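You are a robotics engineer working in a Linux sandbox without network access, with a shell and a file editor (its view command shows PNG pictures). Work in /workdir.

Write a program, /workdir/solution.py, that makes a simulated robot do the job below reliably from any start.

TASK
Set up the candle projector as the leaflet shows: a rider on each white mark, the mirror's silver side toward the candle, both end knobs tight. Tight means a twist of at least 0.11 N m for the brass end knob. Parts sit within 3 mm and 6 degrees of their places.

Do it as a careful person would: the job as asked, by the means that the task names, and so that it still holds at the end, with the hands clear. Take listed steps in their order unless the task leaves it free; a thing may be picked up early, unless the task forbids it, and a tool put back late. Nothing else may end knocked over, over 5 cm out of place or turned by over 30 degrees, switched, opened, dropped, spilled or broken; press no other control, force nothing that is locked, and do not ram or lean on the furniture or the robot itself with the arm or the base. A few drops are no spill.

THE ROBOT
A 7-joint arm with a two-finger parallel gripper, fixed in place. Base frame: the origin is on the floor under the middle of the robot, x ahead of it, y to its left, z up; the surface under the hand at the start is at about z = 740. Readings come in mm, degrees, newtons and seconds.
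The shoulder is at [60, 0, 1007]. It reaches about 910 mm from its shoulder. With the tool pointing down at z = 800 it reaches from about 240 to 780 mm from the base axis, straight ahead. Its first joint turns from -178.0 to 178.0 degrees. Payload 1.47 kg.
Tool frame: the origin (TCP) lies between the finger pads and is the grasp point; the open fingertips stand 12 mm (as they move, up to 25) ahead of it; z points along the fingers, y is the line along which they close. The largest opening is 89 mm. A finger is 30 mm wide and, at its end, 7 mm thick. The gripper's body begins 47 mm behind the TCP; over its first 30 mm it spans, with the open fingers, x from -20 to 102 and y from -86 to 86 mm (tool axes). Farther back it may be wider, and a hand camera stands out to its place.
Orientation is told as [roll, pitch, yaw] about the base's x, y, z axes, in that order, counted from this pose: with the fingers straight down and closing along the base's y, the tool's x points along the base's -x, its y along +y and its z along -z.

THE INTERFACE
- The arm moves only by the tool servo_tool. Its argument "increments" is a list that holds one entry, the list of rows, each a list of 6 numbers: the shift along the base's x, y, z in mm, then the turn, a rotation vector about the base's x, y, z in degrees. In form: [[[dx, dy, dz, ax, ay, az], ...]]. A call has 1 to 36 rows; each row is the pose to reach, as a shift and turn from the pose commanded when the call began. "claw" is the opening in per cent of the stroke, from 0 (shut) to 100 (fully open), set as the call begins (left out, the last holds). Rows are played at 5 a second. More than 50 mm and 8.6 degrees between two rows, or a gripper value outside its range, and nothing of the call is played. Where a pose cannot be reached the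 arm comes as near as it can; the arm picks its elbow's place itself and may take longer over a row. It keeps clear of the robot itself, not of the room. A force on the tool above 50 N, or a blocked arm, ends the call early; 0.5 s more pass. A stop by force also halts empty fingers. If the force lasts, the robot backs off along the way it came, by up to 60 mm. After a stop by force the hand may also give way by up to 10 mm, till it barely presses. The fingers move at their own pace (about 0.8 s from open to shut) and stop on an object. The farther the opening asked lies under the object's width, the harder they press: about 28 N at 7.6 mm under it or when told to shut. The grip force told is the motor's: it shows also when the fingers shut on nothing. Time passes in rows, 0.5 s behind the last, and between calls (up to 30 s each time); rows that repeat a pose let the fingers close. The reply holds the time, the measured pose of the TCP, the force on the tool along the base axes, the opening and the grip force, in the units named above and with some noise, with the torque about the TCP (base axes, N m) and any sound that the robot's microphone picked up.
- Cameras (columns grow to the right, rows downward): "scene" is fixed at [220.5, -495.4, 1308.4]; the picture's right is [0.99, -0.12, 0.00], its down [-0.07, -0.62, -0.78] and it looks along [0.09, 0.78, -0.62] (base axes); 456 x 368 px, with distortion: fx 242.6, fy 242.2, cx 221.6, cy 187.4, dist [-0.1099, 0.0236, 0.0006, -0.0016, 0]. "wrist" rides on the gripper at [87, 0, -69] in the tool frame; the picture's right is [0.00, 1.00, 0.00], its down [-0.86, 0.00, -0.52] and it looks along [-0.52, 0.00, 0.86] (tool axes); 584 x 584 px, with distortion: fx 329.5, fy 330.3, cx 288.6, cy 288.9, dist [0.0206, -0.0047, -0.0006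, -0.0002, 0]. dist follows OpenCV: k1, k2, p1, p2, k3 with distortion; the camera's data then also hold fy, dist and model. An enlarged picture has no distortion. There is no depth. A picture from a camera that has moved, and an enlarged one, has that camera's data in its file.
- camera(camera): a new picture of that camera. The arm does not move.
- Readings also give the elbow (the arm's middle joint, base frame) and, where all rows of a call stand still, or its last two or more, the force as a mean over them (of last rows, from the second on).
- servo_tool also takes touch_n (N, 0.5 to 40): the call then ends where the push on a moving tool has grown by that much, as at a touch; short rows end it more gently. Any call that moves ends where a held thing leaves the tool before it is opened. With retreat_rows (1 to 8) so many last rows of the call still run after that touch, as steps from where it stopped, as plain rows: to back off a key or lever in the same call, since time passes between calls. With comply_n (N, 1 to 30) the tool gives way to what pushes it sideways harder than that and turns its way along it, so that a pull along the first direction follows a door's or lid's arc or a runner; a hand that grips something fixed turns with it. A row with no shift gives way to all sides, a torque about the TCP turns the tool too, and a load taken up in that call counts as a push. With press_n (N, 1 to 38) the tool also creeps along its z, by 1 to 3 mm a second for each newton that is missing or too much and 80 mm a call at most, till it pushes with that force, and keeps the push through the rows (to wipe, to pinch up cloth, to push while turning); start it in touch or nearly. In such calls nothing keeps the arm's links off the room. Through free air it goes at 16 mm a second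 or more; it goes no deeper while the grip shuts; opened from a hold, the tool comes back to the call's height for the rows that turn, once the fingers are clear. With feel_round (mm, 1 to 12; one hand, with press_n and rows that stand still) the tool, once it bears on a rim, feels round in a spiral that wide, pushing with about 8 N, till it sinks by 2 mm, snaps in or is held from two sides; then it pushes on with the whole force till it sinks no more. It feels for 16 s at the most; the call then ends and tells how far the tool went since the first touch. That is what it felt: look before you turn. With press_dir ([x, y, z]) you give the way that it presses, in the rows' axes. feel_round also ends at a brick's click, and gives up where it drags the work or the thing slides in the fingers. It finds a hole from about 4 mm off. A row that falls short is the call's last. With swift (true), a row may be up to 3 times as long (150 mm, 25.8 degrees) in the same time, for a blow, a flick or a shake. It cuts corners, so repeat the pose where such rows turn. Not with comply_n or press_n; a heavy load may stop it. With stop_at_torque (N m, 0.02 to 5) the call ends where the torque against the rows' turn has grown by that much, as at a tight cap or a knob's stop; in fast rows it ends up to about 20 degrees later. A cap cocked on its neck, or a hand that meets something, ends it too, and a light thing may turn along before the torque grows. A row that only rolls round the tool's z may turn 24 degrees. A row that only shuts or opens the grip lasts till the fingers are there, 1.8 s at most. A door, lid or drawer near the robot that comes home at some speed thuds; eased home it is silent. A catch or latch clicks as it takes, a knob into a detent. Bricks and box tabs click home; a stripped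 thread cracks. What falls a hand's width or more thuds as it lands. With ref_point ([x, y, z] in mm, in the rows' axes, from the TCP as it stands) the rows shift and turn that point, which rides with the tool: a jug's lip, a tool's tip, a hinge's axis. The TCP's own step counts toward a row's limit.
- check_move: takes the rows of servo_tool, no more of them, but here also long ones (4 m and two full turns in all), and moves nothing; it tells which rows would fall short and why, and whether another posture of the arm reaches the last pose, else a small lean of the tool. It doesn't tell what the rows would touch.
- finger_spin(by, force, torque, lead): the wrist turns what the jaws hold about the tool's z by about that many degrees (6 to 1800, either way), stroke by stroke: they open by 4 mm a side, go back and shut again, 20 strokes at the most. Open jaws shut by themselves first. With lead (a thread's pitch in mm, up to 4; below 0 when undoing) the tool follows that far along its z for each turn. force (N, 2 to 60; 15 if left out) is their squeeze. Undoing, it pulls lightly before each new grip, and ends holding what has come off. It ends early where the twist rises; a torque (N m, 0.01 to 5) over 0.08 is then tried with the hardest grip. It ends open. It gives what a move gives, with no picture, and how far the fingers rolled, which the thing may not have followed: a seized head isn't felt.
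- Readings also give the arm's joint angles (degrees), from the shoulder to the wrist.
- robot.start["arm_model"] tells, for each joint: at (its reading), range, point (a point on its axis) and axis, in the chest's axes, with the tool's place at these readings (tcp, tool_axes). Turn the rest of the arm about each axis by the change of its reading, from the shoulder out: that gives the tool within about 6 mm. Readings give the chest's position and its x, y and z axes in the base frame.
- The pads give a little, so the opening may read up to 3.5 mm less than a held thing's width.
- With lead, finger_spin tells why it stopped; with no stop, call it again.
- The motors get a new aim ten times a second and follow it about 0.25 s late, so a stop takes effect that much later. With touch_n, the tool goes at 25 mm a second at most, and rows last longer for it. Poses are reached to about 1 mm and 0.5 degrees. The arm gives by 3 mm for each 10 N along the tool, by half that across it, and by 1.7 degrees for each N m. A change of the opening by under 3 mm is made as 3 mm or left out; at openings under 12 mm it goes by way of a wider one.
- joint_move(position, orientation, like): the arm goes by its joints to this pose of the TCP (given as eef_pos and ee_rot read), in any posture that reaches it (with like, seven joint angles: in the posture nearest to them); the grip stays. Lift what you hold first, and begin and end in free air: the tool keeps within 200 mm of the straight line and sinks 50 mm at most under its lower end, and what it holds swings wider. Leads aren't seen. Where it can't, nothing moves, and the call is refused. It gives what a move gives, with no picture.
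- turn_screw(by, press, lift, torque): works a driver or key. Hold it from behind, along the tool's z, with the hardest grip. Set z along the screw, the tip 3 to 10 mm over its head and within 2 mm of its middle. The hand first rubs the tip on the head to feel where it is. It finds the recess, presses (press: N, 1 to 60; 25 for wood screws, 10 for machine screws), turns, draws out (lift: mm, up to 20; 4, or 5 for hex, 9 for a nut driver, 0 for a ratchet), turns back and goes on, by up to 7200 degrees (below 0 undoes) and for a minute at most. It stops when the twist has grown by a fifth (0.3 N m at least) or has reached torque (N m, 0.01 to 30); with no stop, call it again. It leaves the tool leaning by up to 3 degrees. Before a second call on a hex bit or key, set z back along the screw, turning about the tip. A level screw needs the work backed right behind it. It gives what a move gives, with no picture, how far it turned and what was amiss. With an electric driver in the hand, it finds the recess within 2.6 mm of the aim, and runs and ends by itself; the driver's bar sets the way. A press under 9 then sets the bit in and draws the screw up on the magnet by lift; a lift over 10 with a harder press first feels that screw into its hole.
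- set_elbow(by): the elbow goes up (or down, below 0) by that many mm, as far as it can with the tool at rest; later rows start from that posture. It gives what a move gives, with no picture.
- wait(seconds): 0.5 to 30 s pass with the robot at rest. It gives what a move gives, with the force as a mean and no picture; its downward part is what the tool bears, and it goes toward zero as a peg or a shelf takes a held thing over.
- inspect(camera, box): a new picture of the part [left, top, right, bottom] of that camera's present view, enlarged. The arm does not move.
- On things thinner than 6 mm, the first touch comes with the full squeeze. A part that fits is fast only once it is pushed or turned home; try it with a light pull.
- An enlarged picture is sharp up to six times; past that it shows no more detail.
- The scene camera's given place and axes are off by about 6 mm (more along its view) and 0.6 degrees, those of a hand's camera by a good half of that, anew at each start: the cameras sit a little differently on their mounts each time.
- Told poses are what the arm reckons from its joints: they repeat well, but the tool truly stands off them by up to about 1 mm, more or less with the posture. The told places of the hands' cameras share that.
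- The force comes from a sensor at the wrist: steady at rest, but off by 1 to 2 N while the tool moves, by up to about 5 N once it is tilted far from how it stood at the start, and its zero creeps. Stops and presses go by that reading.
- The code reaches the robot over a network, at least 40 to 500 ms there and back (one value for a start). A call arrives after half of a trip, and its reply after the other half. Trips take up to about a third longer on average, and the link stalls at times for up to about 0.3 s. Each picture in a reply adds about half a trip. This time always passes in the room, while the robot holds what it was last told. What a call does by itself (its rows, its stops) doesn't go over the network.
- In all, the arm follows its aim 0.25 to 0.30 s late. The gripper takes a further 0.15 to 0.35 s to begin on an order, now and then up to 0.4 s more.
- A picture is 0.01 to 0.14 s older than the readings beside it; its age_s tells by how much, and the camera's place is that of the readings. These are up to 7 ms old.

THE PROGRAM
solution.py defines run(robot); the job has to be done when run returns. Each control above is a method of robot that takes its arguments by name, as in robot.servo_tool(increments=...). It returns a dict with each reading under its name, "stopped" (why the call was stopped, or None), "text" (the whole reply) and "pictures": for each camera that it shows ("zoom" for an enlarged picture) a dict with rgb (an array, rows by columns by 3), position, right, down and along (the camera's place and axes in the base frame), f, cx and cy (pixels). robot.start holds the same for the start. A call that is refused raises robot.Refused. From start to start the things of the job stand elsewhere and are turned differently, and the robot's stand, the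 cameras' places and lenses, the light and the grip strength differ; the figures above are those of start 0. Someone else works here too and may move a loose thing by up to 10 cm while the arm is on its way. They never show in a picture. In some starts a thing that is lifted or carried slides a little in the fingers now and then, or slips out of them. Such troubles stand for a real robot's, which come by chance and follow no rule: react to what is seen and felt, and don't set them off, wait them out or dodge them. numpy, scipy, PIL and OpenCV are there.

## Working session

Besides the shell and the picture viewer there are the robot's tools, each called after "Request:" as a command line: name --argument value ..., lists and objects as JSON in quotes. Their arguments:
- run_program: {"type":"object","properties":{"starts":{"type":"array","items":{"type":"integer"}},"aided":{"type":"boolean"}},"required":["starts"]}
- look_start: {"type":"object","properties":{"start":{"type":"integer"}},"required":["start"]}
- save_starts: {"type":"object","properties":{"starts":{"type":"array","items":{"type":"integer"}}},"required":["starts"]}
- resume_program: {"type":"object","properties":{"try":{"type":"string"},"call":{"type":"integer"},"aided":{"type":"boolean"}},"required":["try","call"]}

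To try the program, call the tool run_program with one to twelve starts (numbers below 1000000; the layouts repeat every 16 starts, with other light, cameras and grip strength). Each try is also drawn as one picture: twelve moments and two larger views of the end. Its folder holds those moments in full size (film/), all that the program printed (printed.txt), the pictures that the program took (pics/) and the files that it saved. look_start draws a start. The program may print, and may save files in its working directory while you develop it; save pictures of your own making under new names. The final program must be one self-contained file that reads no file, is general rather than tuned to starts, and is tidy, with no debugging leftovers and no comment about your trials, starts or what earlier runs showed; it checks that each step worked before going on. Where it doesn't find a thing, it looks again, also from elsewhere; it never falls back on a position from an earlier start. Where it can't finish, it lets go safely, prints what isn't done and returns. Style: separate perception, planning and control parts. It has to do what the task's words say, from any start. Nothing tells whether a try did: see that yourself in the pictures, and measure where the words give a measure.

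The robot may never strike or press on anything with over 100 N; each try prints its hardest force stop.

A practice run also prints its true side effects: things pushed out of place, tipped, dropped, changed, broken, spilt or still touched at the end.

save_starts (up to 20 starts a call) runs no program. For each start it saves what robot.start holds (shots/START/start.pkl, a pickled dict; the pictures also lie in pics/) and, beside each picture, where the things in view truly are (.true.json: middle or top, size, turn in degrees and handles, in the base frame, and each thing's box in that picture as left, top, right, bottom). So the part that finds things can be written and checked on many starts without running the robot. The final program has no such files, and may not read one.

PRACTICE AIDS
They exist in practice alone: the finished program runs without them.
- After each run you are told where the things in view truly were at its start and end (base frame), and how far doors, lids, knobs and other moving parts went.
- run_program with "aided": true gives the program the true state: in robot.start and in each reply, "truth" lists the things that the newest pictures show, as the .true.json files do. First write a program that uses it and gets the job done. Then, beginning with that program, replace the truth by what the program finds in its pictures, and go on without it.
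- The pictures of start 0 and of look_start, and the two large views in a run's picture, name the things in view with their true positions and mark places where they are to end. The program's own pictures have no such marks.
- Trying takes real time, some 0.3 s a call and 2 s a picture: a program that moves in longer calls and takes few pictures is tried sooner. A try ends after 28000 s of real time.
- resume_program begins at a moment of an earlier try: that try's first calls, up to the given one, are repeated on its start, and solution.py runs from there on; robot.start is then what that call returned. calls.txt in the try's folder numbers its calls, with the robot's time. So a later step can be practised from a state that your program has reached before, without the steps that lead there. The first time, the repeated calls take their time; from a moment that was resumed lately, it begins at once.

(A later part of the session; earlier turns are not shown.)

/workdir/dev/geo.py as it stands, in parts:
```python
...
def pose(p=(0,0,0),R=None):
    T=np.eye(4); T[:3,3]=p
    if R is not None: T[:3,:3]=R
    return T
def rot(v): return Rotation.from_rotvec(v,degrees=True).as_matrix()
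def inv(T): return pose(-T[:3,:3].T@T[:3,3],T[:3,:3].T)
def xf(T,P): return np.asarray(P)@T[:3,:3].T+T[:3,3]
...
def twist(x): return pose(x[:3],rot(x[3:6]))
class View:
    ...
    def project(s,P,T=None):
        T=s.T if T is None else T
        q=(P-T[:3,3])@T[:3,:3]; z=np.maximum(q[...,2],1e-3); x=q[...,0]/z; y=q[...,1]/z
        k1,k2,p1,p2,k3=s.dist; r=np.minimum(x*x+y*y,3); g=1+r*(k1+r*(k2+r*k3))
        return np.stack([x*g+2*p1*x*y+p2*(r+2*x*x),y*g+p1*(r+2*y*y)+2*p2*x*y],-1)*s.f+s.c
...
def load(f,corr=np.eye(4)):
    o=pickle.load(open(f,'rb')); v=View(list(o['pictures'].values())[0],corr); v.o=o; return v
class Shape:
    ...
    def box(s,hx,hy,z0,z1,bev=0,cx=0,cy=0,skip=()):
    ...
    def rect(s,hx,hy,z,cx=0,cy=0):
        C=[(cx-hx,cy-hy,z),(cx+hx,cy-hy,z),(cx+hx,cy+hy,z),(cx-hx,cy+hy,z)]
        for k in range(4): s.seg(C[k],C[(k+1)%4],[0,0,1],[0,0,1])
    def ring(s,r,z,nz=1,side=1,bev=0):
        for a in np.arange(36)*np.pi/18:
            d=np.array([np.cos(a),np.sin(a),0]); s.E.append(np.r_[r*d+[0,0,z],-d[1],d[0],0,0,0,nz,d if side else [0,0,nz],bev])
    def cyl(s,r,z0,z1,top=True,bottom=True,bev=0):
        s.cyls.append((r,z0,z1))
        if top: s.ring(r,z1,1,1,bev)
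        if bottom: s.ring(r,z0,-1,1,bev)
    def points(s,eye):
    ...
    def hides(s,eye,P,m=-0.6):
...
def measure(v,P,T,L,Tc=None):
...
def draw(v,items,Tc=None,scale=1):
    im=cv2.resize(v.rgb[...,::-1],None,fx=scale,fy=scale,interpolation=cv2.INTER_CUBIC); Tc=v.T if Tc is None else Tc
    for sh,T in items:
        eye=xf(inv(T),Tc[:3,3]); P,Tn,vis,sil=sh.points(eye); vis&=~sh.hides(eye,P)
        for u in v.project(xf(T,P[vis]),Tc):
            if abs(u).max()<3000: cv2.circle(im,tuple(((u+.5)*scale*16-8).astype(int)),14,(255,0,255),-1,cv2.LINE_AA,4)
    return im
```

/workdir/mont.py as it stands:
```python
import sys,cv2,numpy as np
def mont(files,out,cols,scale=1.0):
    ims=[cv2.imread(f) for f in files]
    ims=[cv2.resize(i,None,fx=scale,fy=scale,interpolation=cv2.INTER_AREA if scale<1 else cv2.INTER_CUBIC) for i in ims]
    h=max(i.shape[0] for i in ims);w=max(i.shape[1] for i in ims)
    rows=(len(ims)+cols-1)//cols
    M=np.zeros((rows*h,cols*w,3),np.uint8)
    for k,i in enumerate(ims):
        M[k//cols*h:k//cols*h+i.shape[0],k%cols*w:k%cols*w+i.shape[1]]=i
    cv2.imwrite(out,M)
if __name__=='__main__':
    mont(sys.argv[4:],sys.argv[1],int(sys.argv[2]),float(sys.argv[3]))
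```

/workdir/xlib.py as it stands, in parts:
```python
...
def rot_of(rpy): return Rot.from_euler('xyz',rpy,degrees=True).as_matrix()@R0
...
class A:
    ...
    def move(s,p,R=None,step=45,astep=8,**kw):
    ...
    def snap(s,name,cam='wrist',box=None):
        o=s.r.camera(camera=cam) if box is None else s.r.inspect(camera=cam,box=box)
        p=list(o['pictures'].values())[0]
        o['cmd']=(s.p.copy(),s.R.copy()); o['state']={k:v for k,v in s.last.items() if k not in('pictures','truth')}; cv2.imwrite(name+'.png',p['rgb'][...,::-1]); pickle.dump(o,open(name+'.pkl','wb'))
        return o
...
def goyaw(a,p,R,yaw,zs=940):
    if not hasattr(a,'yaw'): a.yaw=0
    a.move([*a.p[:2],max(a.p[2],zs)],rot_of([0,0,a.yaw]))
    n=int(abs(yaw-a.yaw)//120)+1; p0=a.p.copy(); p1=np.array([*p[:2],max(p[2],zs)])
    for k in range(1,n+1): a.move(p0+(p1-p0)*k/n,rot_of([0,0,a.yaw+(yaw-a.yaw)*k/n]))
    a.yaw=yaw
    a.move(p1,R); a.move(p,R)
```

```bash
cd /workdir/dev && cat > cal1.py <<'E'
from geo import *
import glob,sys
sys.path.append('..'); from xlib import rot_of
from scipy.optimize import least_squares
np.set_printoptions(suppress=True,precision=3,linewidth=150)
d='../runs/007_start0/'
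fs=sorted(glob.glob(d+'*.pkl'))
V=[load(f) for f in fs]
for v in V:
    st=v.o['state']; v.tool=pose(st['eef_pos'],rot_of(st['ee_rot'])); v.cmd=pose(*v.o['cmd'])
c,s_=0.8552,0.5182
M0=pose([87,0,-69],Rotation.from_matrix(np.array([[0,1,0],[-c,0,-s_],[-s_,0,c]]).T).as_matrix())
def res(x):
    r=[]
    for v in V:
        T=v.tool@M0@twist(x[:6]); R=rot(x[9:12])@T[:3,:3]; p=T[:3,3]+x[6:9]
        r.append(np.r_[p-v.told[:3,3],3*Rotation.from_matrix(R@v.told[:3,:3].T).as_rotvec(degrees=True)])
    return np.ravel(r)
s=least_squares(res,np.zeros(12)); print(s.x, s.fun.reshape(-1,6).std(0))
def rail(q):
    sh=Shape(); 
    for k in range(6): sh.rect(q[0],q[1],q[2],cx=(k-2.5)*q[3])
    return sh
V=[v for v,f in zip(V,fs) if 'stud' in f or 'mark' in f or 'full' in f]
for mode in('tool','cmd','told'):
  for free in (0,1):
    x=np.r_[np.zeros(6),608,134,-90,20,17,32,70,0,0,0,0]
    def cam(v,x):
        if mode=='told':
            T=v.told@twist(x[:6]); return pose(T[:3,3]+x[13:16]*free*0,rot(x[13:16]*free)@T[:3,:3])
        return getattr(v,mode)@M0@twist(x[:6])
    for L in(14,8,4,3):
        obs=[]
        for v in V:
            T=pose([x[6],x[7],740],rot([0,0,x[8]])); sh=rail(x[9:13]); Tc=cam(v,x)
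            P,Tn,vis,sil=sh.points(xf(inv(T),Tc[:3,3])); uv,n,ok,w=measure(v,xf(T,P),Tn@T[:3,:3].T,L if v.f[0]>400 else max(2,L/3),Tc); obs.append((uv,n,ok))
        def res(x):
            T=pose([x[6],x[7],740],rot([0,0,x[8]])); P=xf(T,np.array(rail(x[9:13]).E)[:,:3]); r=[]
            for v,(uv,n,ok) in zip(V,obs):
                Tc=cam(v,x); z=((P-Tc[:3,3])@Tc[:3,2]); pr=v.project(P,Tc)
                if mode!='told': pr=v.c+(pr-v.c)*(1+x[16]*free)
                r.append((((pr-uv)*n).sum(1)*z/v.f[0])[ok])
            return np.concatenate(r+[x[13:]*1e-3])
        s=least_squares(res,x,loss='cauchy',f_scale=0.3); x=s.x
    print(mode,free,x,np.median(abs(s.fun))*1.48)
E
time python3 cal1.py
```

```text
[-0.018  0.447 -0.168  0.089  0.002 -0.022  0.745  1.732 -0.368 -0.11  -0.076 -0.026] [0.165 0.175 0.149 0.07  0.081 0.095]
tool 0 [  1.13   -1.22   -5.231  -0.076   0.109   0.213 607.297 133.912 -90.022  20.187  17.664  34.037  71.979   0.      0.      0.      0.   ] 0.24016860437019177
tool 1 [  1.259  -0.84   -4.158  -0.003   0.087   0.207 607.26  133.909 -90.018  20.186  17.673  34.13   71.974   0.      0.      0.     -0.004] 0.23995068744015668
cmd 0 [  1.57   -0.938  -5.957  -0.182   0.056   0.287 607.392 134.002 -90.037  20.225  17.634  35.263  71.954   0.      0.      0.      0.   ] 0.31507931376670784
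cmd 1 [  1.601  -1.218  -6.816  -0.243   0.05    0.282 607.403 134.009 -90.036  20.204  17.638  35.31   71.944   0.      0.      0.      0.003] 0.3146090729596066
told 0 [  0.838  -1.959  -5.145  -0.229   0.161   0.273 608.483 134.978 -89.989  20.179  17.674  33.836  71.981   0.      0.      0.      0.   ] 0.22794257064658185
told 1 [  1.358  -1.515  -4.924  -0.128   0.119   0.148 608.693 135.752 -89.994  20.172  17.668  33.808  71.961   0.127  -0.062  -0.076   0.   ] 0.17342685506843725
real	0m38.506s
user	0m53.321s
sys	0m0.678s
```

```bash
cd /workdir/dev && cat > cal2.py <<'E'
from geo import *
import glob,sys
sys.path.append('..'); from xlib import rot_of
np.set_printoptions(suppress=True,precision=3,linewidth=150)
for s in range(16):
    d=pickle.load(open(f'../shots/{s}/start.pkl','rb')); v=View(d['pictures']['wrist'])
    M=inv(pose(d['eef_pos'],rot_of(d['ee_rot'])))@v.told
    p=d['pictures']['scene']
    print(s,M[:3,3].round(1),M[:3,2],M[:3,0],v.f,v.c,v.dist[:2],v.rgb.shape,p['rgb'].shape,p['f'], np.array(d['arm_model']['point'][0]))
E
python3 cal2.py; cd ..; python3 mont.py tmp/m.png 4 0.8 tmp/s??_wrist.png
```

```text
0 [ 86.1   1.6 -68.9] [-0.518 -0.001  0.855] [0.    1.    0.002] [329.5 330.3] [288.6 288.9] [ 0.021 -0.005] (584, 584, 3) (368, 456, 3) 242.6 [60.  0.  0.]
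1 [ 87.1  -1.6 -69.1] [-0.516 -0.001  0.856] [0.    1.    0.001] [329.5 330.3] [288.6 288.9] [ 0.021 -0.005] (584, 584, 3) (368, 456, 3) 254.9 [60.  0.  0.]
2 [ 88.4   0.3 -68.7] [-0.517 -0.     0.856] [-0.001  1.    -0.   ] [329.5 330.3] [288.6 288.9] [ 0.021 -0.005] (584, 584, 3) (368, 456, 3) 186.0 [60.  0.  0.]
3 [ 85.4  -1.2 -68.9] [-0.517  0.     0.856] [ 0.  1. -0.] [329.5 330.3] [288.6 288.9] [ 0.021 -0.005] (584, 584, 3) (368, 456, 3) 183.0 [60.  0.  0.]
4 [ 87.   -1.4 -68.9] [-0.517  0.001  0.856] [-0.001  1.    -0.002] [329.5 330.3] [288.6 288.9] [ 0.021 -0.005] (584, 584, 3) (368, 456, 3) 226.4 [60.  0.  0.]
5 [ 84.8   0.  -68.8] [-0.515 -0.001  0.857] [-0.002  1.    -0.   ] [329.5 330.3] [288.6 288.9] [ 0.021 -0.005] (584, 584, 3) (368, 456, 3) 264.2 [60.  0.  0.]
6 [ 86.4  -1.5 -69. ] [-0.516  0.001  0.857] [-0.     1.    -0.001] [329.5 330.3] [288.6 288.9] [ 0.021 -0.005] (584, 584, 3) (368, 456, 3) 254.2 [60.  0.  0.]
7 [ 87.4  -1.2 -69. ] [-0.517 -0.002  0.856] [-0.     1.     0.002] [329.5 330.3] [288.6 288.9] [ 0.021 -0.005] (584, 584, 3) (368, 456, 3) 249.7 [60.  0.  0.]
8 [ 86.8   1.5 -68.9] [-0.517  0.001  0.856] [-0.     1.    -0.001] [329.5 330.3] [288.6 288.9] [ 0.021 -0.005] (584, 584, 3) (368, 456, 3) 247.3 [60.  0.  0.]
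9 [ 87.3  -1.4 -69. ] [-0.516 -0.001  0.856] [0.    1.    0.001] [329.5 330.3] [288.6 288.9] [ 0.021 -0.005] (584, 584, 3) (368, 456, 3) 262.8 [60.  0.  0.]
10 [ 86.3  -1.5 -69.2] [-0.518  0.     0.856] [0.001 1.    0.   ] [329.5 330.3] [288.6 288.9] [ 0.021 -0.005] (584, 584, 3) (368, 456, 3) 206.0 [60.  0.  0.]
11 [ 82.5  -0.1 -65.5] [-0.517 -0.001  0.856] [0.    1.    0.001] [329.5 330.3] [288.6 288.9] [ 0.021 -0.005] (584, 584, 3) (368, 456, 3) 231.5 [60.  0.  0.]
12 [ 87.3  -1.1 -69.1] [-0.518 -0.002  0.856] [-0.001  1.     0.002] [329.5 330.3] [288.6 288.9] [ 0.021 -0.005] (584, 584, 3) (368, 456, 3) 212.4 [60.  0.  0.]
13 [ 86.8   1.4 -69. ] [-0.518 -0.     0.855] [-0.001  1.    -0.   ] [329.5 330.3] [288.6 288.9] [ 0.021 -0.005] (584, 584, 3) (368, 456, 3) 205.5 [60.  0.  0.]
14 [ 84.9  -0.3 -69.1] [-0.516 -0.     0.856] [0.    1.    0.001] [329.5 330.3] [288.6 288.9] [ 0.021 -0.005] (584, 584, 3) (368, 456, 3) 183.0 [60.  0.  0.]
15 [ 86.9   1.4 -69.1] [-0.517 -0.002  0.856] [0.    1.    0.002] [329.5 330.3] [288.6 288.9] [ 0.021 -0.005] (584, 584, 3) (368, 456, 3) 228.0 [60.  0.  0.]
```

View /workdir/tmp/m.png

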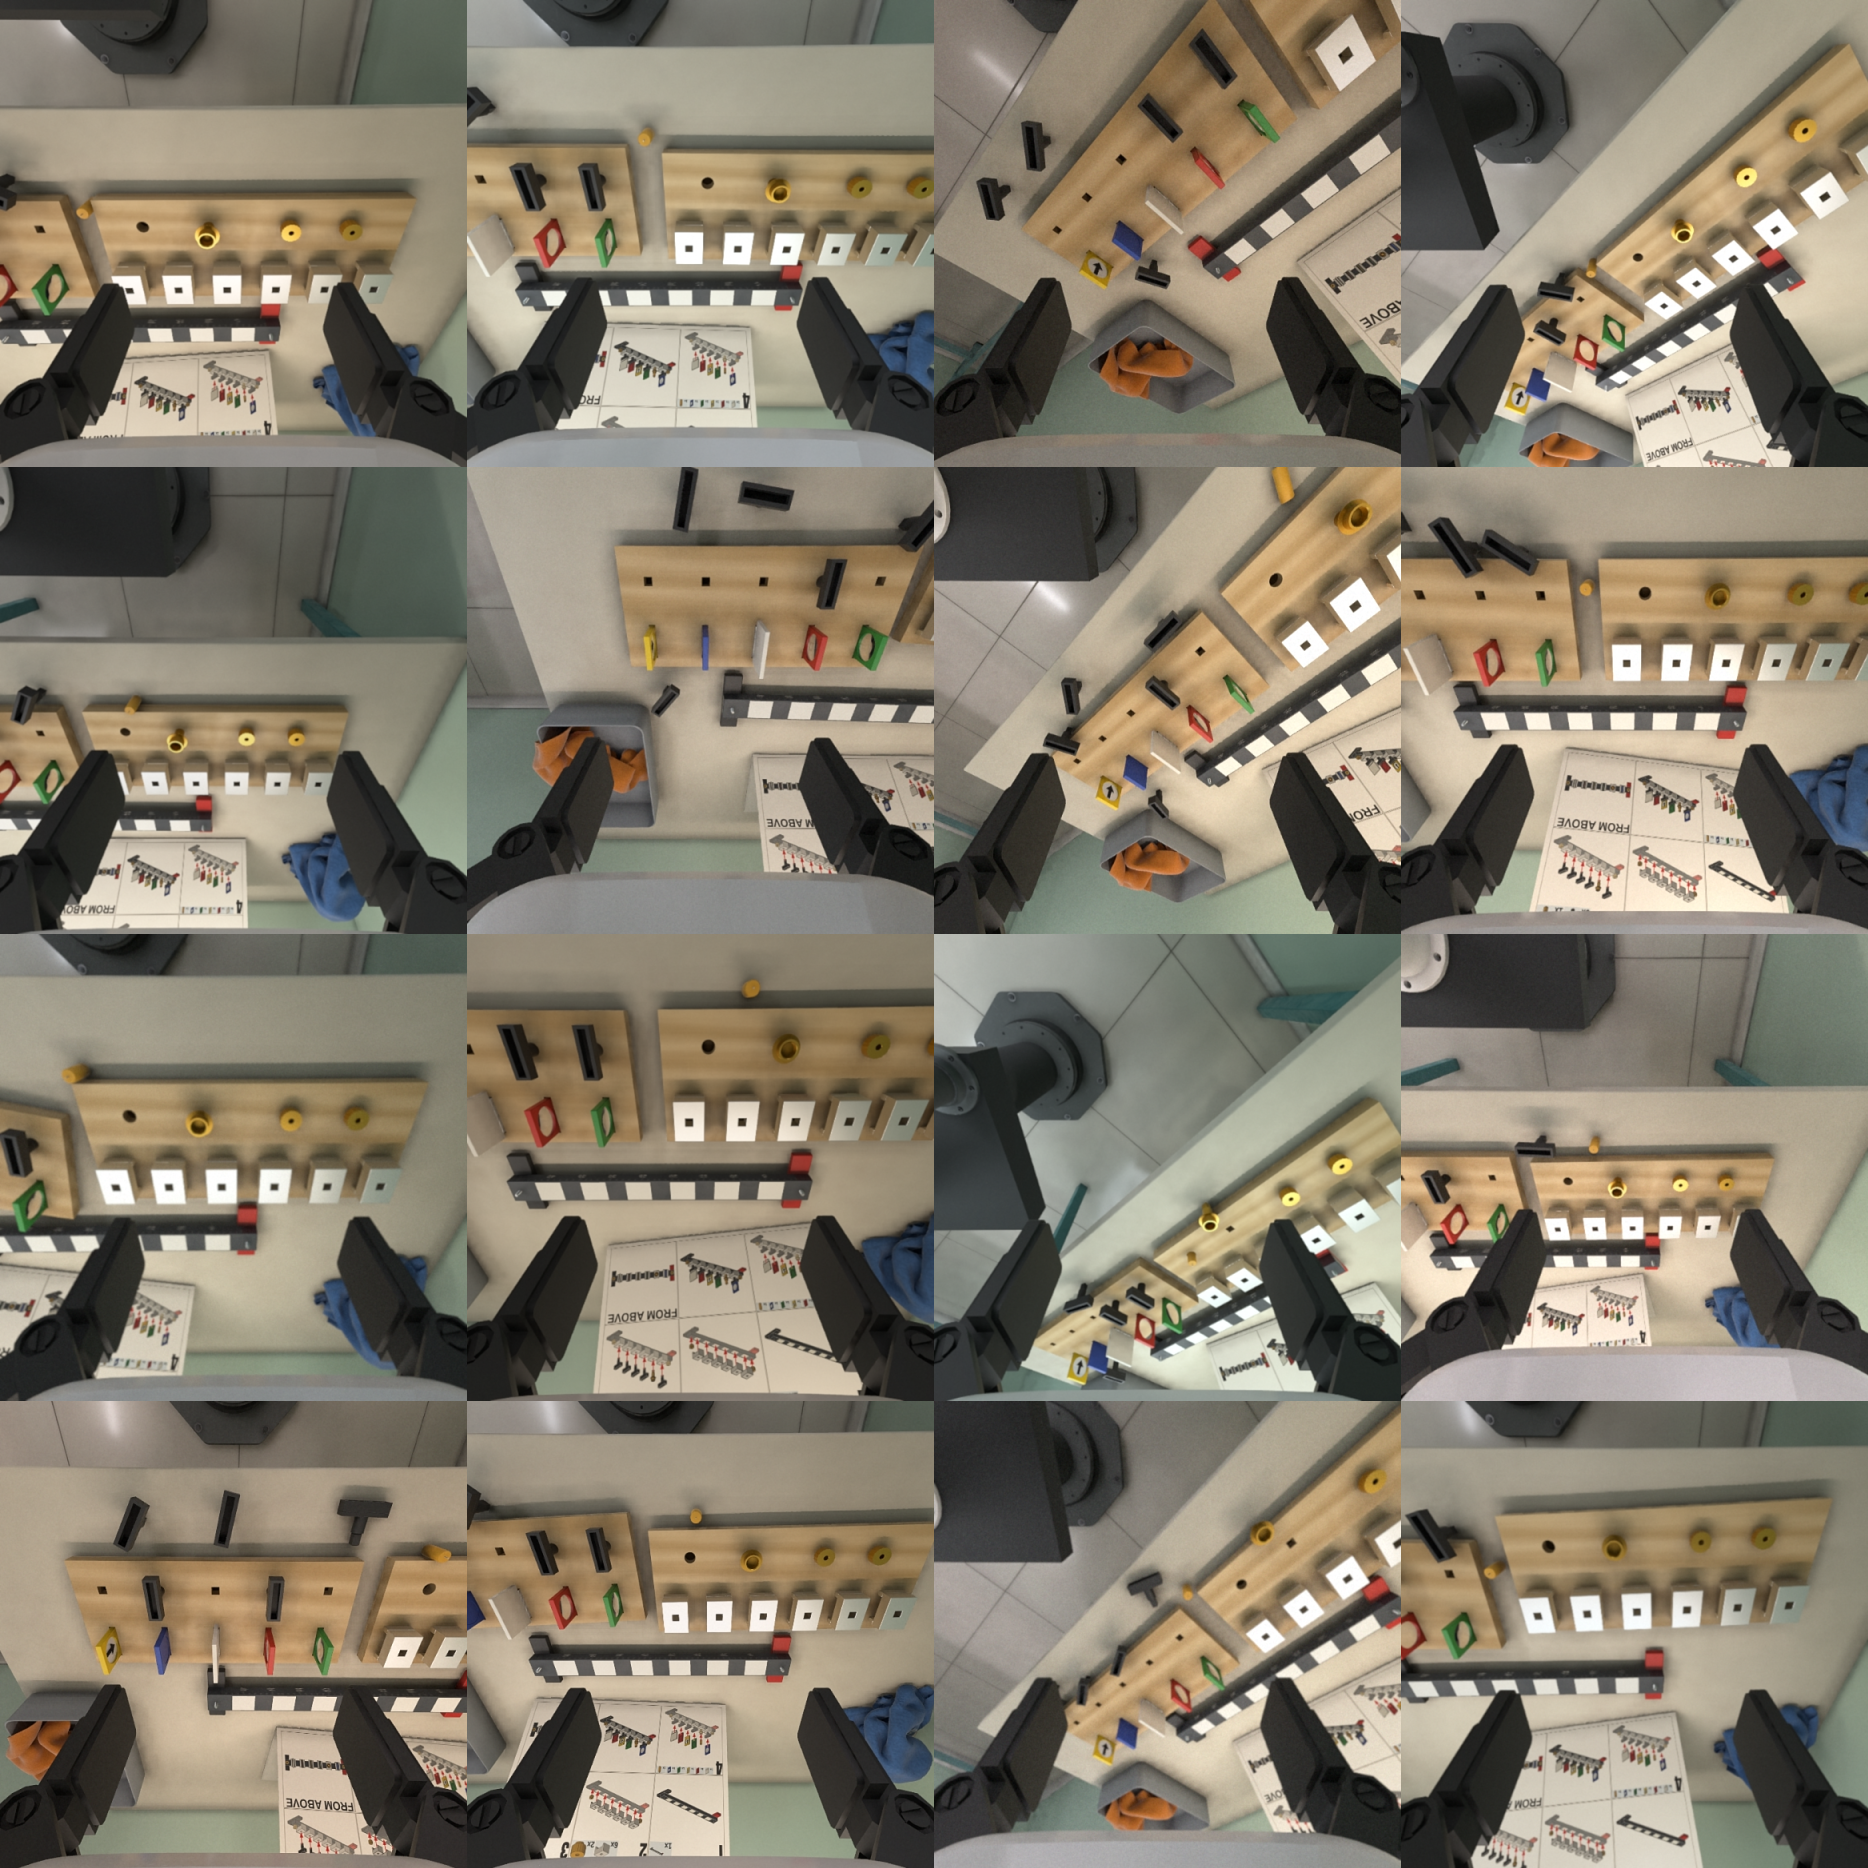

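```bash
cd /workdir/dev && cat > dims.py <<'E'
from geo import *
import glob,sys
sys.path.append('..'); from xlib import rot_of
from scipy.optimize import least_squares
np.set_printoptions(suppress=True,precision=2,linewidth=150)
d='../runs/007_start0/'
def ld(f):
    v=load(f); T=v.told@twist([1.358,-1.515,-4.924,-0.128,0.119,0.148]); v.T=pose(T[:3,3]-[0.745,1.732,-0.368],rot([0.127,-0.062,-0.076])@T[:3,:3]); return v
def rider(hx,hy,top,zb,s,leg):
    sh=Shape(); sh.box(hx,hy,zb,top,.5); sh.rect(s,s,top)
    for g in(-1,1): sh.box(hx,leg/2,0,zb,.5,cy=g*(hy-leg/2),skip=('top','bottom'))
    return sh
def holder(hx,hy,top,zb,sx,sy,r,zs,pg):
    sh=Shape(); sh.box(hx,hy,zb,top,.5); sh.rect(sx,sy,top); sh.cyl(r,zs,zb,top=False); sh.box(pg,pg,0,zs,.3,skip=('top',)); return sh
def plate(hx,hy,top,r,zc):
    sh=Shape(); sh.box(hx,hy,17,top,.8,skip=('bottom',))
    for g in(-1,1):
        for a in np.arange(24)*np.pi/12: sh.E.append(np.r_[g*hx,r*np.cos(a),zc+r*np.sin(a),0,-np.sin(a),np.cos(a),g,0,0,g,0,0,0])
    return sh
def screen(hx,hy,top,zb,tx,ty):
    sh=Shape(); sh.box(hx,hy,zb,top,.8); sh.box(tx,ty,15,zb,.5,skip=('bottom',)); return sh
def cup(r,top,ri,rf,zf0,zf1,rs):
    sh=Shape(); sh.cyl(r,zf1,top,bottom=False); sh.ring(ri,top,1,0); sh.cyl(rf,zf0,zf1); sh.cyl(rs,16,zf0,top=False); return sh
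def knob(r,top,zb,ri,rs):
    sh=Shape(); sh.cyl(r,zb,top); sh.ring(ri,top,1,0); sh.cyl(rs,0,zb,top=False); return sh
def candle(r,top,tip):
    sh=Shape(); sh.cyl(r,0,top,bev=1); sh.cyl(.7,top,tip,bottom=False); return sh
def rail(hx,hy,top,fx,fy,ft,sx,st):
    sh=Shape(); sh.box(hx,hy,ft,top,1)
    for g in(-1,1):
        sh.box(fx,fy,0,ft,1.5,cx=g*(hx-fx))
        for a in np.arange(12)*np.pi/6: sh.E.append(np.r_[g*sx+2*np.cos(a),2*np.sin(a),st,-np.sin(a),np.cos(a),0,0,0,1,0,0,1,0])
    for k in range(6): sh.rect(20.1,17.6,34,cx=(k-2.5)*72)
    return sh
J={'rider':(rider,[481,218,764,-90],[20,28,32,14,5.8,9]),'holder':(holder,[314,-108,740,98],[9,29,53,34,5,25.5,7.5,16,5]),
'holderT':(holder,[397,-47,748,-90],[9,29,53,34,5,25.5,7.5,16,5]),'red':(plate,[483,-47,747,-90],[4,25,68,20,41]),'green':(plate,[483,33,747,-90],[4,25,68,20,41]),
'mirror':(plate,[483,-207,747,-90],[4,25,68,20,41]),'screen':(screen,[483,-127,747,-90],[3,35,76,20,4,25]),
'cup':(cup,[394,263,748,-90],[11,52,9,16,37,39,7.5]),'knob':(knob,[394,373,764,0],[13,18,4,3.5,8]),'candle':(candle,[367,105,740,0],[8,36,42]),
'stud':(rail,[608,134,740,-90],[245,19,34,15,55,12,228,45])}
ims=[]
for n in sys.argv[1:]:
    fn,p,q=J[n]; V=[ld(f) for f in sorted(glob.glob(d+n+('?' if n!='stud' else '??')+'.pkl'))]
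    if n in('rider','cup','knob'): V+=[ld(f'../runs/005_start0/{n}{k}.pkl') for k in (1,2)]
    x=np.r_[p[0],p[1],p[3],q].astype(float); x0=x.copy(); TT=lambda x:pose([x[0],x[1],p[2]],rot([0,0,x[2]]))
    for L in(14,10,7,5,4,3):
        obs=[]; T=TT(x); sh=fn(*x[3:])
        for v in V:
            eye=xf(inv(T),v.T[:3,3]); P,Tn,vis,sil=sh.points(eye); vis&=~sh.hides(eye,P)
            if n=='holderT': vis&=P[:,2]>15
            uv,nn,ok,w=measure(v,xf(T,P),Tn@T[:3,:3].T,L); obs.append((uv,nn,ok&vis,w*np.where(sil,1,.5)))
        def res(x):
            T=TT(x); sh=fn(*x[3:]); r=[(x-x0)*.02]
            for v,(uv,nn,ok,w) in zip(V,obs):
                P=xf(T,sh.points(xf(inv(T),v.T[:3,3]))[0]); r.append((((v.project(P)-uv)*nn).sum(1)*w*280/v.f[0])[ok])
            return np.concatenate(r)
        s=least_squares(res,x,loss='cauchy',f_scale=0.3,max_nfev=8); x=s.x
    print(n,x[:3],dict(zip(fn.__code__.co_varnames,x[3:].round(2).tolist())),round(np.median(abs(s.fun))*1.48,2))
    V=V[1:2]+V[-2:]
    ims.append(np.hstack([draw(v,[(fn(*x[3:]),TT(x))])[:584,:584] if v.rgb.shape[:2]==(584,584) else cv2.resize(draw(v,[(fn(*x[3:]),TT(x))]),(584,584)) for v in V]))
cv2.imwrite('../tmp/m.png',cv2.resize(np.vstack(ims[:4]),None,fx=.75,fy=.75,interpolation=cv2.INTER_AREA))
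E
export OMP_NUM_THREADS=1 OPENBLAS_NUM_THREADS=1; time python3 dims.py holder cup knob screen rider holderT red green mirror candle stud
```

```text
holder [ 314.66 -107.79   97.36] {'hx': 8.91, 'hy': 29.03, 'top': 53.23, 'zb': 36.42, 'sx': 4.41, 'sy': 25.55, 'r': 7.91, 'zs': 16.17, 'pg': 4.98} 0.1
cup [394.3  263.1  -89.87] {'r': 11.38, 'top': 52.68, 'ri': 9.18, 'rf': 15.95, 'zf0': 40.63, 'zf1': 40.73, 'rs': 7.71} 0.15
knob [394.51 372.92   0.99] {'r': 12.87, 'top': 18.63, 'zb': 5.66, 'ri': 3.58, 'rs': 6.96} 0.09
screen [ 483.59 -126.82  -90.34] {'hx': 3.13, 'hy': 33.86, 'top': 75.99, 'zb': 18.89, 'tx': 3.35, 'ty': 25.29} 0.16
rider [481.47 218.21 -90.45] {'hx': 19.88, 'hy': 27.89, 'top': 32.4, 'zb': 12.45, 's': 5.67, 'leg': 7.47} 0.12
holderT [397.6  -46.94 -90.15] {'hx': 9.01, 'hy': 28.97, 'top': 53.4, 'zb': 36.57, 'sx': 4.39, 'sy': 25.61, 'r': 7.96, 'zs': 16.49, 'pg': 5.0} 0.08
red [483.39 -46.81 -90.85] {'hx': 3.98, 'hy': 24.94, 'top': 68.07, 'r': 20.2, 'zc': 40.63} 0.14
green [483.41  33.06 -90.51] {'hx': 3.92, 'hy': 24.96, 'top': 68.29, 'r': 20.06, 'zc': 40.66} 0.17
mirror [ 483.43 -206.86  -90.54] {'hx': 3.92, 'hy': 24.91, 'top': 68.26, 'r': 19.96, 'zc': 41.09} 0.18
candle [367.31 105.24   0.92] {'r': 7.78, 'top': 36.06, 'tip': 42.24} 0.15
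stud [608.22 134.2  -90.02] {'hx': 244.72, 'hy': 19.7, 'top': 34.39, 'fx': 15.73, 'fy': 54.64, 'ft': 14.42, 'sx': 228.93, 'st': 45.45} 0.17/workdir/dev/geo.py:64: RuntimeWarning: invalid value encountered in arccos
  an=al+sg*np.arccos(min(1,r/d)); z=z0+(z1-z0)*np.linspace(.12,.88,10)

real	0m28.517s
user	0m28.231s
sys	0m0.188s
```

View /workdir/tmp/m.png

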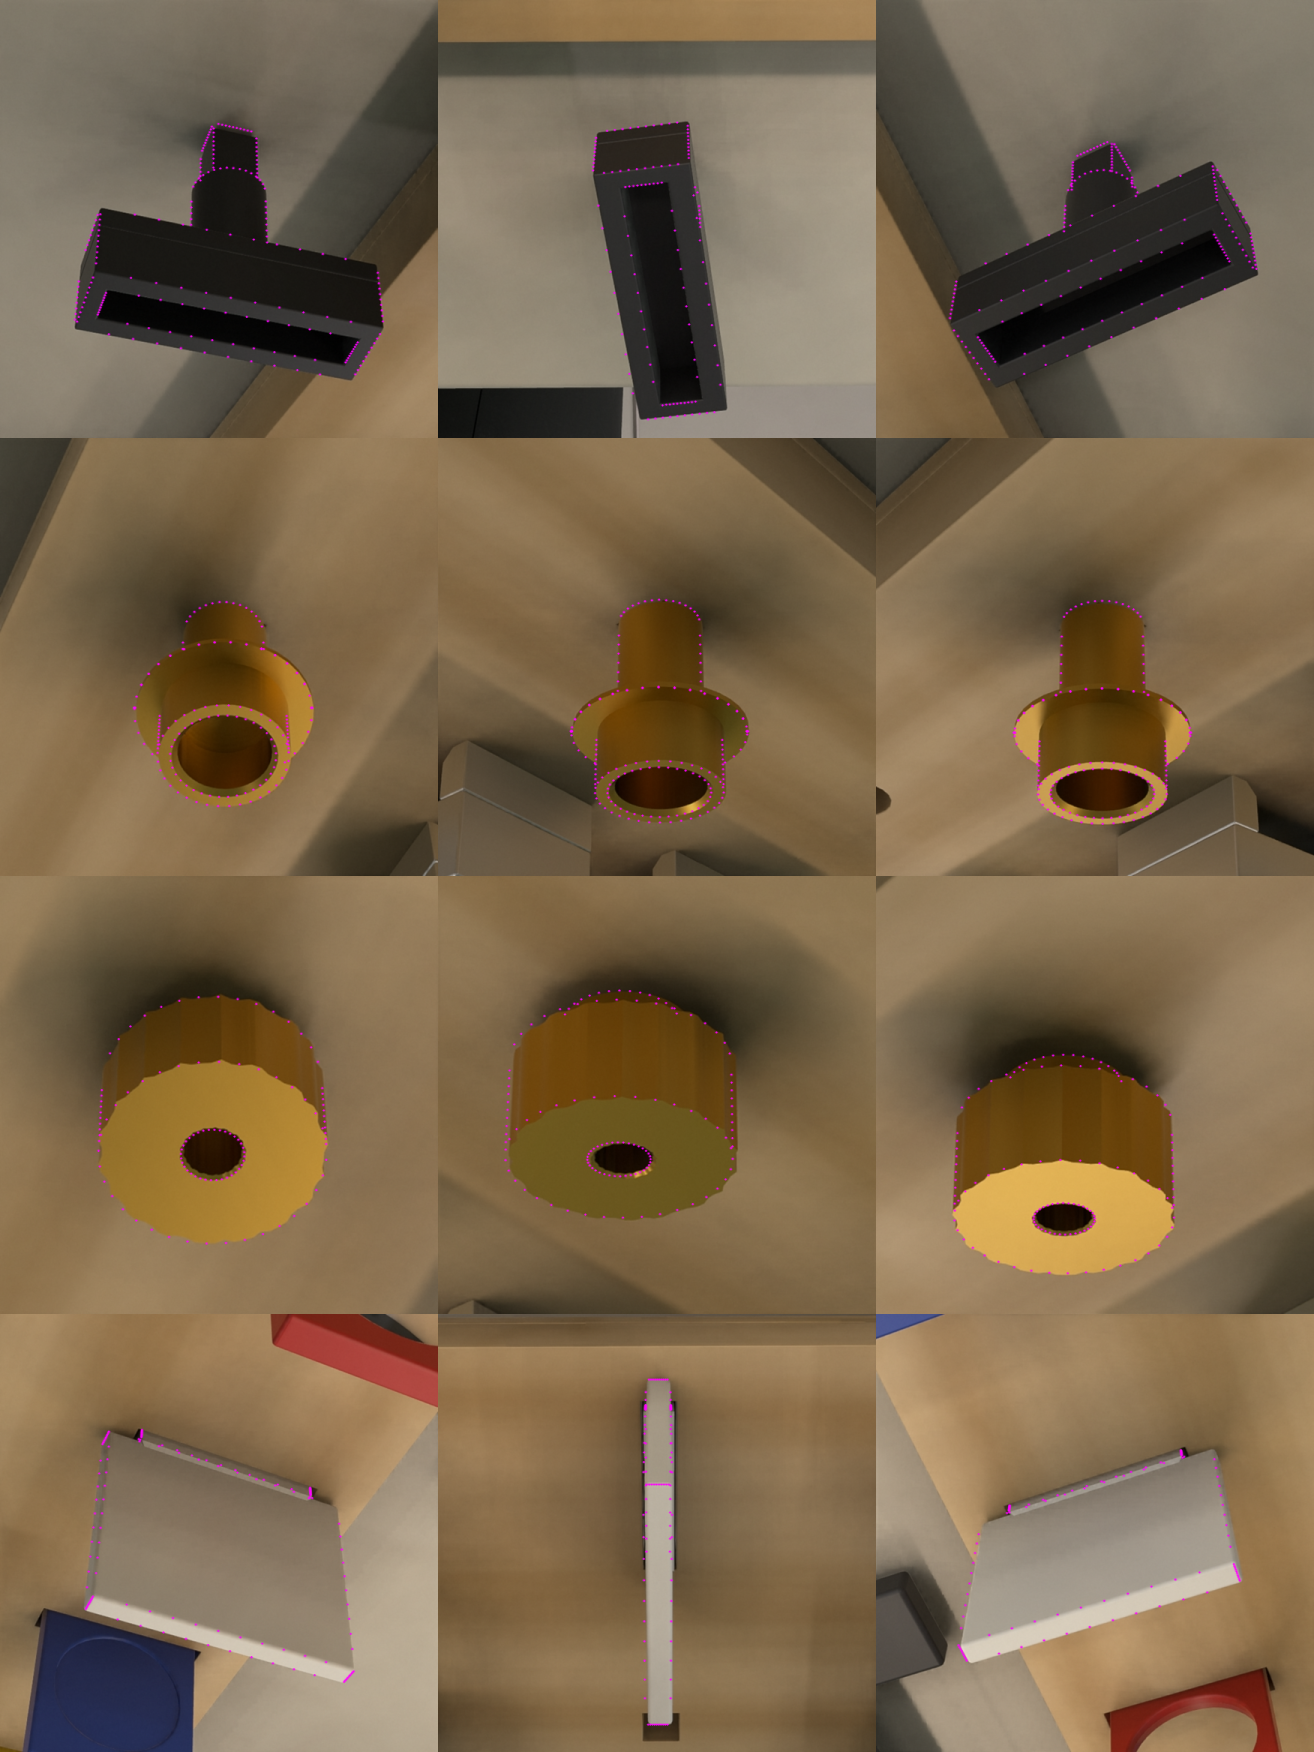

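```bash
cd /workdir; cat > tmp/ex.py <<'E'
def run(robot):
    a=A(robot)
    sc=robot.start['pictures']['scene']; C=sc['position']
    P=C+sc['along']*420
    al=sc['along']; rt=sc['right']; dn=sc['down']
    def zoom(n,Q,half):
        q=np.array([rt,dn,al])@(Q-C); u=sc['cx']+sc['f']*q[0]/q[2]; v=sc['cy']+sc['f']*q[1]/q[2]; h=sc['f']*half/q[2]
        a.last=robot.wait(seconds=0.5); a.snap(n,'scene',[int(max(0,u-h)),int(max(0,v-h)),int(u+h),int(v+h)])
    R=np.array([al,-rt,dn]).T
    R=np.array([al,np.cross(dn,al),dn]).T
    goyaw(a,P+dn*60,R,-97,1000)
    for c in (100,70,40,15,0):
        robot.servo_tool(increments=[[[0]*6]*5],claw=c); zoom(f'g{c}',a.p-dn*50,110); a.snap(f'w{c}'); print(c,a.last['grip_width'])
    R=np.array([rt,np.cross(dn,rt),dn]).T
    a.move(a.p,R); zoom('side0',a.p-dn*110,170)
    robot.servo_tool(increments=[[[0]*6]*5],claw=100); zoom('side100',a.p-dn*50,110)
    R=np.array([al,np.cross(dn,al),dn]).T
    a.move(a.p,R); zoom('front',a.p-dn*130,190)
    goyaw(a,[500,0,900],rot_of([0,0,-180]),-180,1000)
    for x in (760,770,780,790,800): print(x,robot.check_move(increments=[[[x-500,0,-115,0,0,0]]])['text'])
E
cat xlib.py tmp/ex.py > solution.py
```

```text
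(no output)
```

Request:
run_program --starts '[0]'

```text
start 0: the program ran to its end; ended at 42 s after 42 calls; force stops 0; side effects: none; picture: runs/008_start0/film.png
truly, at the start (base frame, mm): optical rail middle [608.0, 134.0, 762.0], turned -90.0 degrees; rail rider middle [481.0, 498.0, 780.0], turned -90.0 degrees; rail rider middle [481.0, 428.0, 780.0], turned -90.0 degrees; rail rider middle [481.0, 358.0, 780.0], turned -90.0 degrees; rail rider middle [481.0, 288.0, 780.0], turned -90.0 degrees; rail rider middle [481.0, 218.0, 780.0], turned -90.0 degrees; rail rider middle [481.0, 148.0, 780.0], turned -90.0 degrees; brass candle holder middle [394.0, 263.0, 774.0], turned -90.0 degrees; beeswax stub middle [367.0, 105.0, 761.0], turned 80.0 degrees; slotted holder middle [333.0, 6.0, 766.0], turned -29.0 degrees; blue-backed mirror middle [483.0, -207.0, 781.0], turned -90.0 degrees; slotted holder middle [397.0, -47.0, 774.0], turned -90.0 degrees; green-framed condenser middle [483.0, 33.0, 781.0], turned -90.0 degrees; slotted holder middle [314.0, -108.0, 766.0], turned 98.0 degrees; arrow transparency middle [483.0, -287.0, 781.0], turned -90.0 degrees; slotted holder middle [397.0, -207.0, 774.0], turned -90.0 degrees
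truly, at the end (base frame, mm): optical rail middle [608.0, 134.0, 762.0], turned -90.0 degrees; rail rider middle [481.0, 498.0, 780.0], turned -90.0 degrees; rail rider middle [481.0, 428.0, 780.0], turned -90.0 degrees; rail rider middle [481.0, 358.0, 780.0], turned -90.0 degrees; rail rider middle [481.0, 288.0, 780.0], turned -90.0 degrees; rail rider middle [481.0, 218.0, 780.0], turned -90.0 degrees; rail rider middle [481.0, 148.0, 780.0], turned -90.0 degrees; brass candle holder middle [394.0, 263.0, 774.0], turned -90.0 degrees; beeswax stub middle [367.0, 105.0, 761.0], turned 80.0 degrees; slotted holder middle [333.0, 6.0, 766.0], turned -29.0 degrees; blue-backed mirror middle [483.0, -207.0, 781.0], turned -90.0 degrees; slotted holder middle [397.0, -47.0, 774.0], turned -90.0 degrees; green-framed condenser middle [483.0, 33.0, 781.0], turned -90.0 degrees; slotted holder middle [314.0, -108.0, 766.0], turned 98.0 degrees; arrow transparency middle [483.0, -287.0, 781.0], turned -90.0 degrees; slotted holder middle [397.0, -207.0, 774.0], turned -90.0 degrees
100 88.7
70 62.0
40 36.0
15 12.7
0 0.0
760 every row is in reach
770 every row is in reach
780 every row is in reach
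790 would fall short: row 1 (row 1: the arm is stretched; short by 6.0 mm and 0.0 degrees; no clear posture reaches the last pose from here; it does with the tool turned by [0.0, -15.0, 0.0] degrees about the base axes)
800 would fall short: row 1 (row 1: the arm is stretched; short by 17.0 mm and 0.0 degrees; no clear posture reaches the last pose from here; it does with the tool turned by [0.0, -15.0, 0.0] degrees about the base axes)
```

```bash
cd /workdir/dev; cat > grip.py <<'E'
from geo import *
import sys
sys.path.append('..'); from xlib import rot_of
d='../runs/008_start0/'
ims=[]
for n in ('g100','g70','g40','g0','side100','side0','front'):
    v=load(d+n+'.pkl'); st=v.o['state']; T=pose(st['eef_pos'],rot_of(st['ee_rot']))
    big=n in('side0','front'); W=190 if big else 100; s=500/(2*W); z0=-330 if big else -160
    u,w=np.meshgrid(np.arange(500)/s-W,np.arange(500)/s+z0)
    P=np.stack([u,0*u,w],-1) if 'side' in n else np.stack([0*u,u,w],-1)
    g=v.project(xf(T,P)).astype(np.float32); im=cv2.remap(v.rgb[...,::-1],g[...,0],g[...,1],cv2.INTER_CUBIC)
    im=(255*(im/255.)**0.6).astype(np.uint8); ov=im.copy(); stp=40 if big else 20
    for k in range(-400,400,stp):
        cv2.line(ov,(int((k+W)*s),0),(int((k+W)*s),500),(0,255,255),1); cv2.line(ov,(0,int((k-z0)*s)),(500,int((k-z0)*s)),(0,255,255),1)
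    im=cv2.addWeighted(im,.7,ov,.3,0)
    for k in range(-400,400,stp):
        cv2.putText(im,str(k),(int((k+W)*s),495),0,.35,(0,0,255),1); cv2.putText(im,str(k),(0,int((k-z0)*s)),0,.35,(0,0,255),1)
    ims.append(im)
ims.append(cv2.resize(cv2.imread(d+'w15.png'),(500,500)))
cv2.imwrite('../tmp/m.png',np.vstack([np.hstack(ims[:4]),np.hstack(ims[4:])]))
E
python3 grip.py
```

```text
(no output)
```

View /workdir/tmp/m.png

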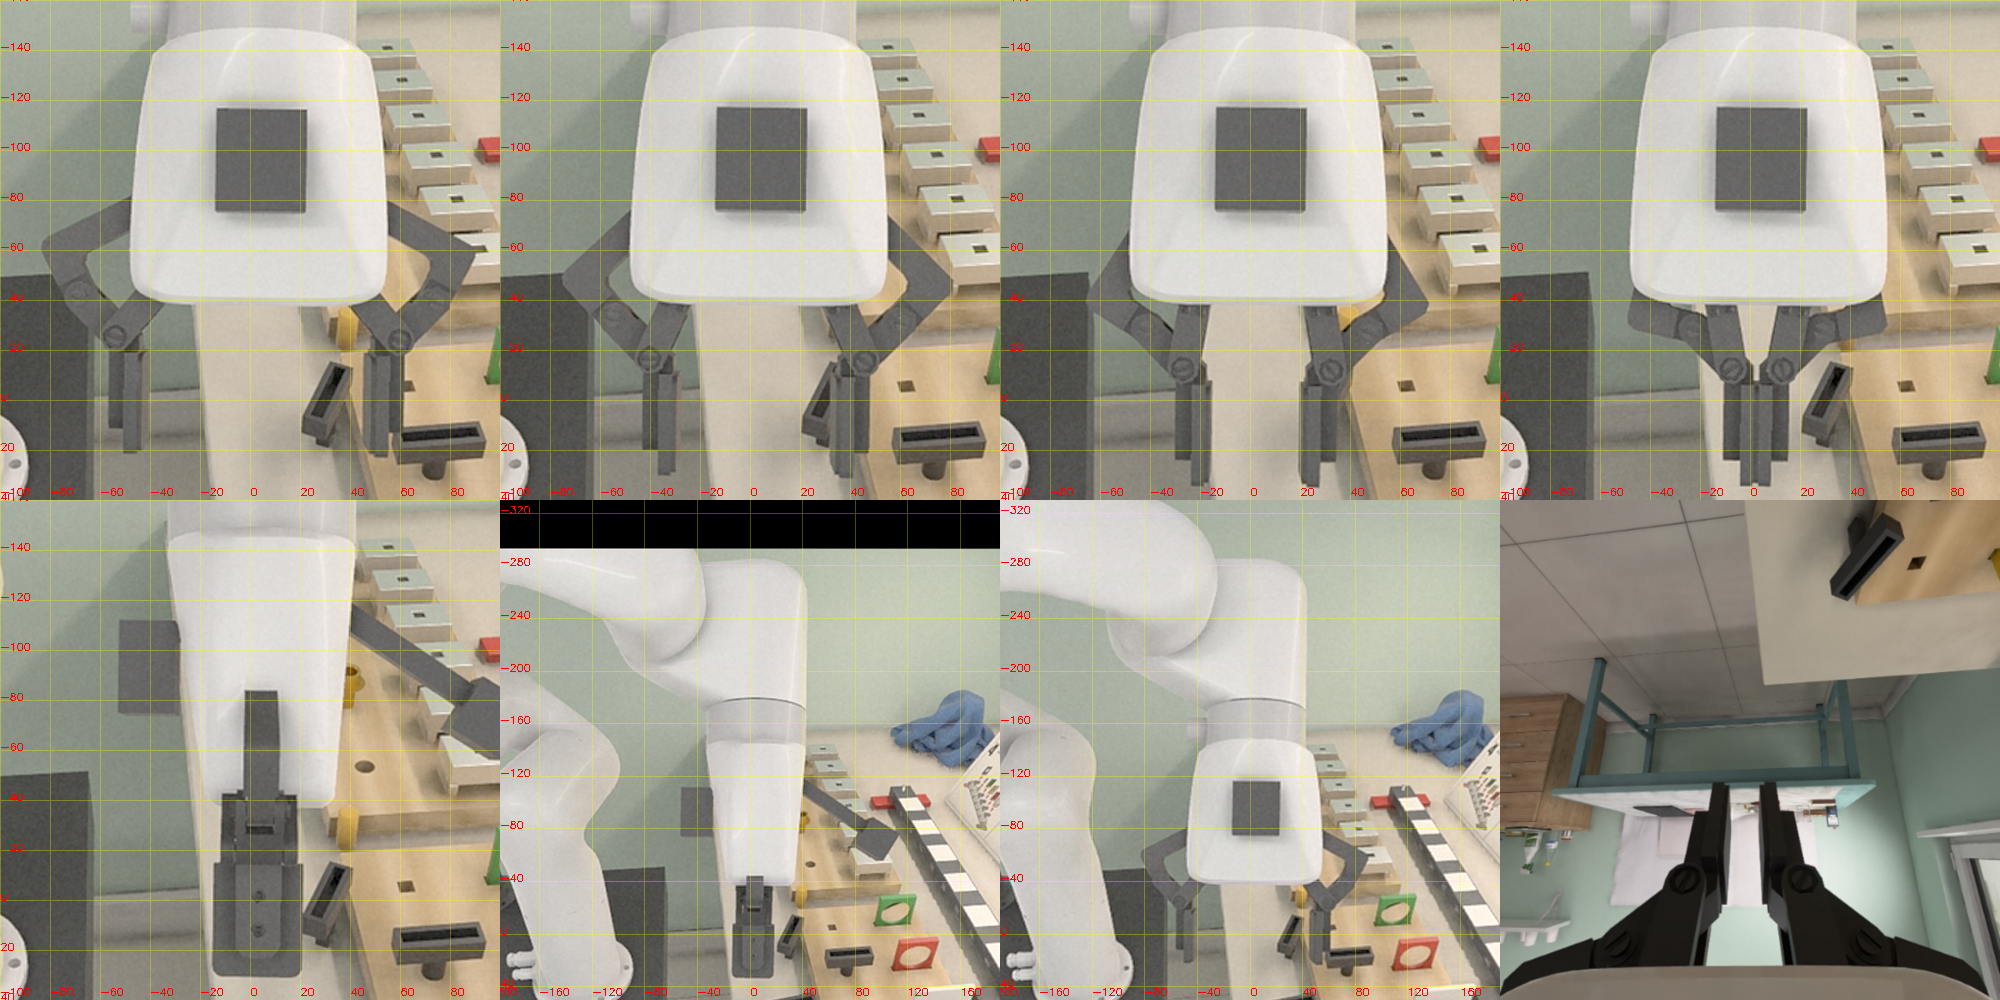

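```bash
cd /workdir; cat >> xlib.py <<'E'
def S(tag,o):
    extra=[l for l in o['text'].split('\n') if not l.startswith(('time','eef','ee_rot','wrist_','grip','joint','elbow','chest'))]
    print(tag,o['time'],o['eef_pos'],o['ee_rot'],'F',o['wrist_force'],'T',o['wrist_torque'],'w',o['grip_width'],o['gripper_force'],extra)
    return o
class B(A):
    def sync(s,o): s.last=o; s.p=np.array(o['eef_pos']); s.R=rot_of(o['ee_rot']); return o
    def rel(s,d,n=None,hold=0,rv=(0,0,0),**k):
        d=np.r_[d,rv].astype(float); n=n or int(max(1,np.ceil(np.linalg.norm(d[:3])/20),np.ceil(np.linalg.norm(rv)/8)))
        return s.sync(s.r.servo_tool(increments=[[list(d*(i+1)/n) for i in range(n)]+[list(d)]*hold],**k))
    def grip(s,w): return s.rel([0,0,0],hold=5,claw=float(np.clip(w/0.887,0,100)))
    def exact(s,p,R):
        s.move(p,R)
        for k in range(3):
            s.sync(s.r.wait(seconds=0.5)); e=np.array(p)-s.p; rv=Rot.from_matrix(R@s.R.T).as_rotvec(degrees=True)
            if np.linalg.norm(e)<0.3 and np.linalg.norm(rv)<.15: break
            s.rel(e,rv=rv,hold=1)
        return s.last
    def over(s,p,yaw,zs=900):
        R=rot_of([0,0,yaw]); goyaw(s,np.array(p,float),R,yaw,zs); return s.exact(p,R)
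E
cat > tmp/ex.py <<'E'
def run(robot):
    a=B(robot)
    S('over',a.over([575,-220,780],-90))
    for w in (88.7,70,55,40,26,8):
        a.grip(w); S('touch',a.rel([0,0,-35],n=14,touch_n=2)); S('  rest',a.sync(robot.wait(seconds=1))); a.exact([575,-220,780],rot_of([0,0,-90]))
    a.grip(40)
    S('over',a.over([394.3,373,794],-90)); S('grip',a.grip(0)); S('lift',a.rel([0,0,40]))
    S('over',a.over([608,-95,821],-90)); a.snap('knob_hover'); a.snap('knob_hoverz',box=[200,300,380,480])
    S('down',a.rel([0,0,-15],n=15,touch_n=3)); S('  rest',a.sync(robot.wait(seconds=1))); a.snap('knob_onz',box=[200,300,380,480])
    for k in range(6):
        S('spin',a.sync(robot.finger_spin(by=720,force=15,torque=0.15,lead=1)))
    a.snap('knob_endz',box=[200,300,380,480])
    a.rel([0,0,60])
E
cat xlib.py tmp/ex.py > solution.py
```

```text
(no output)
```

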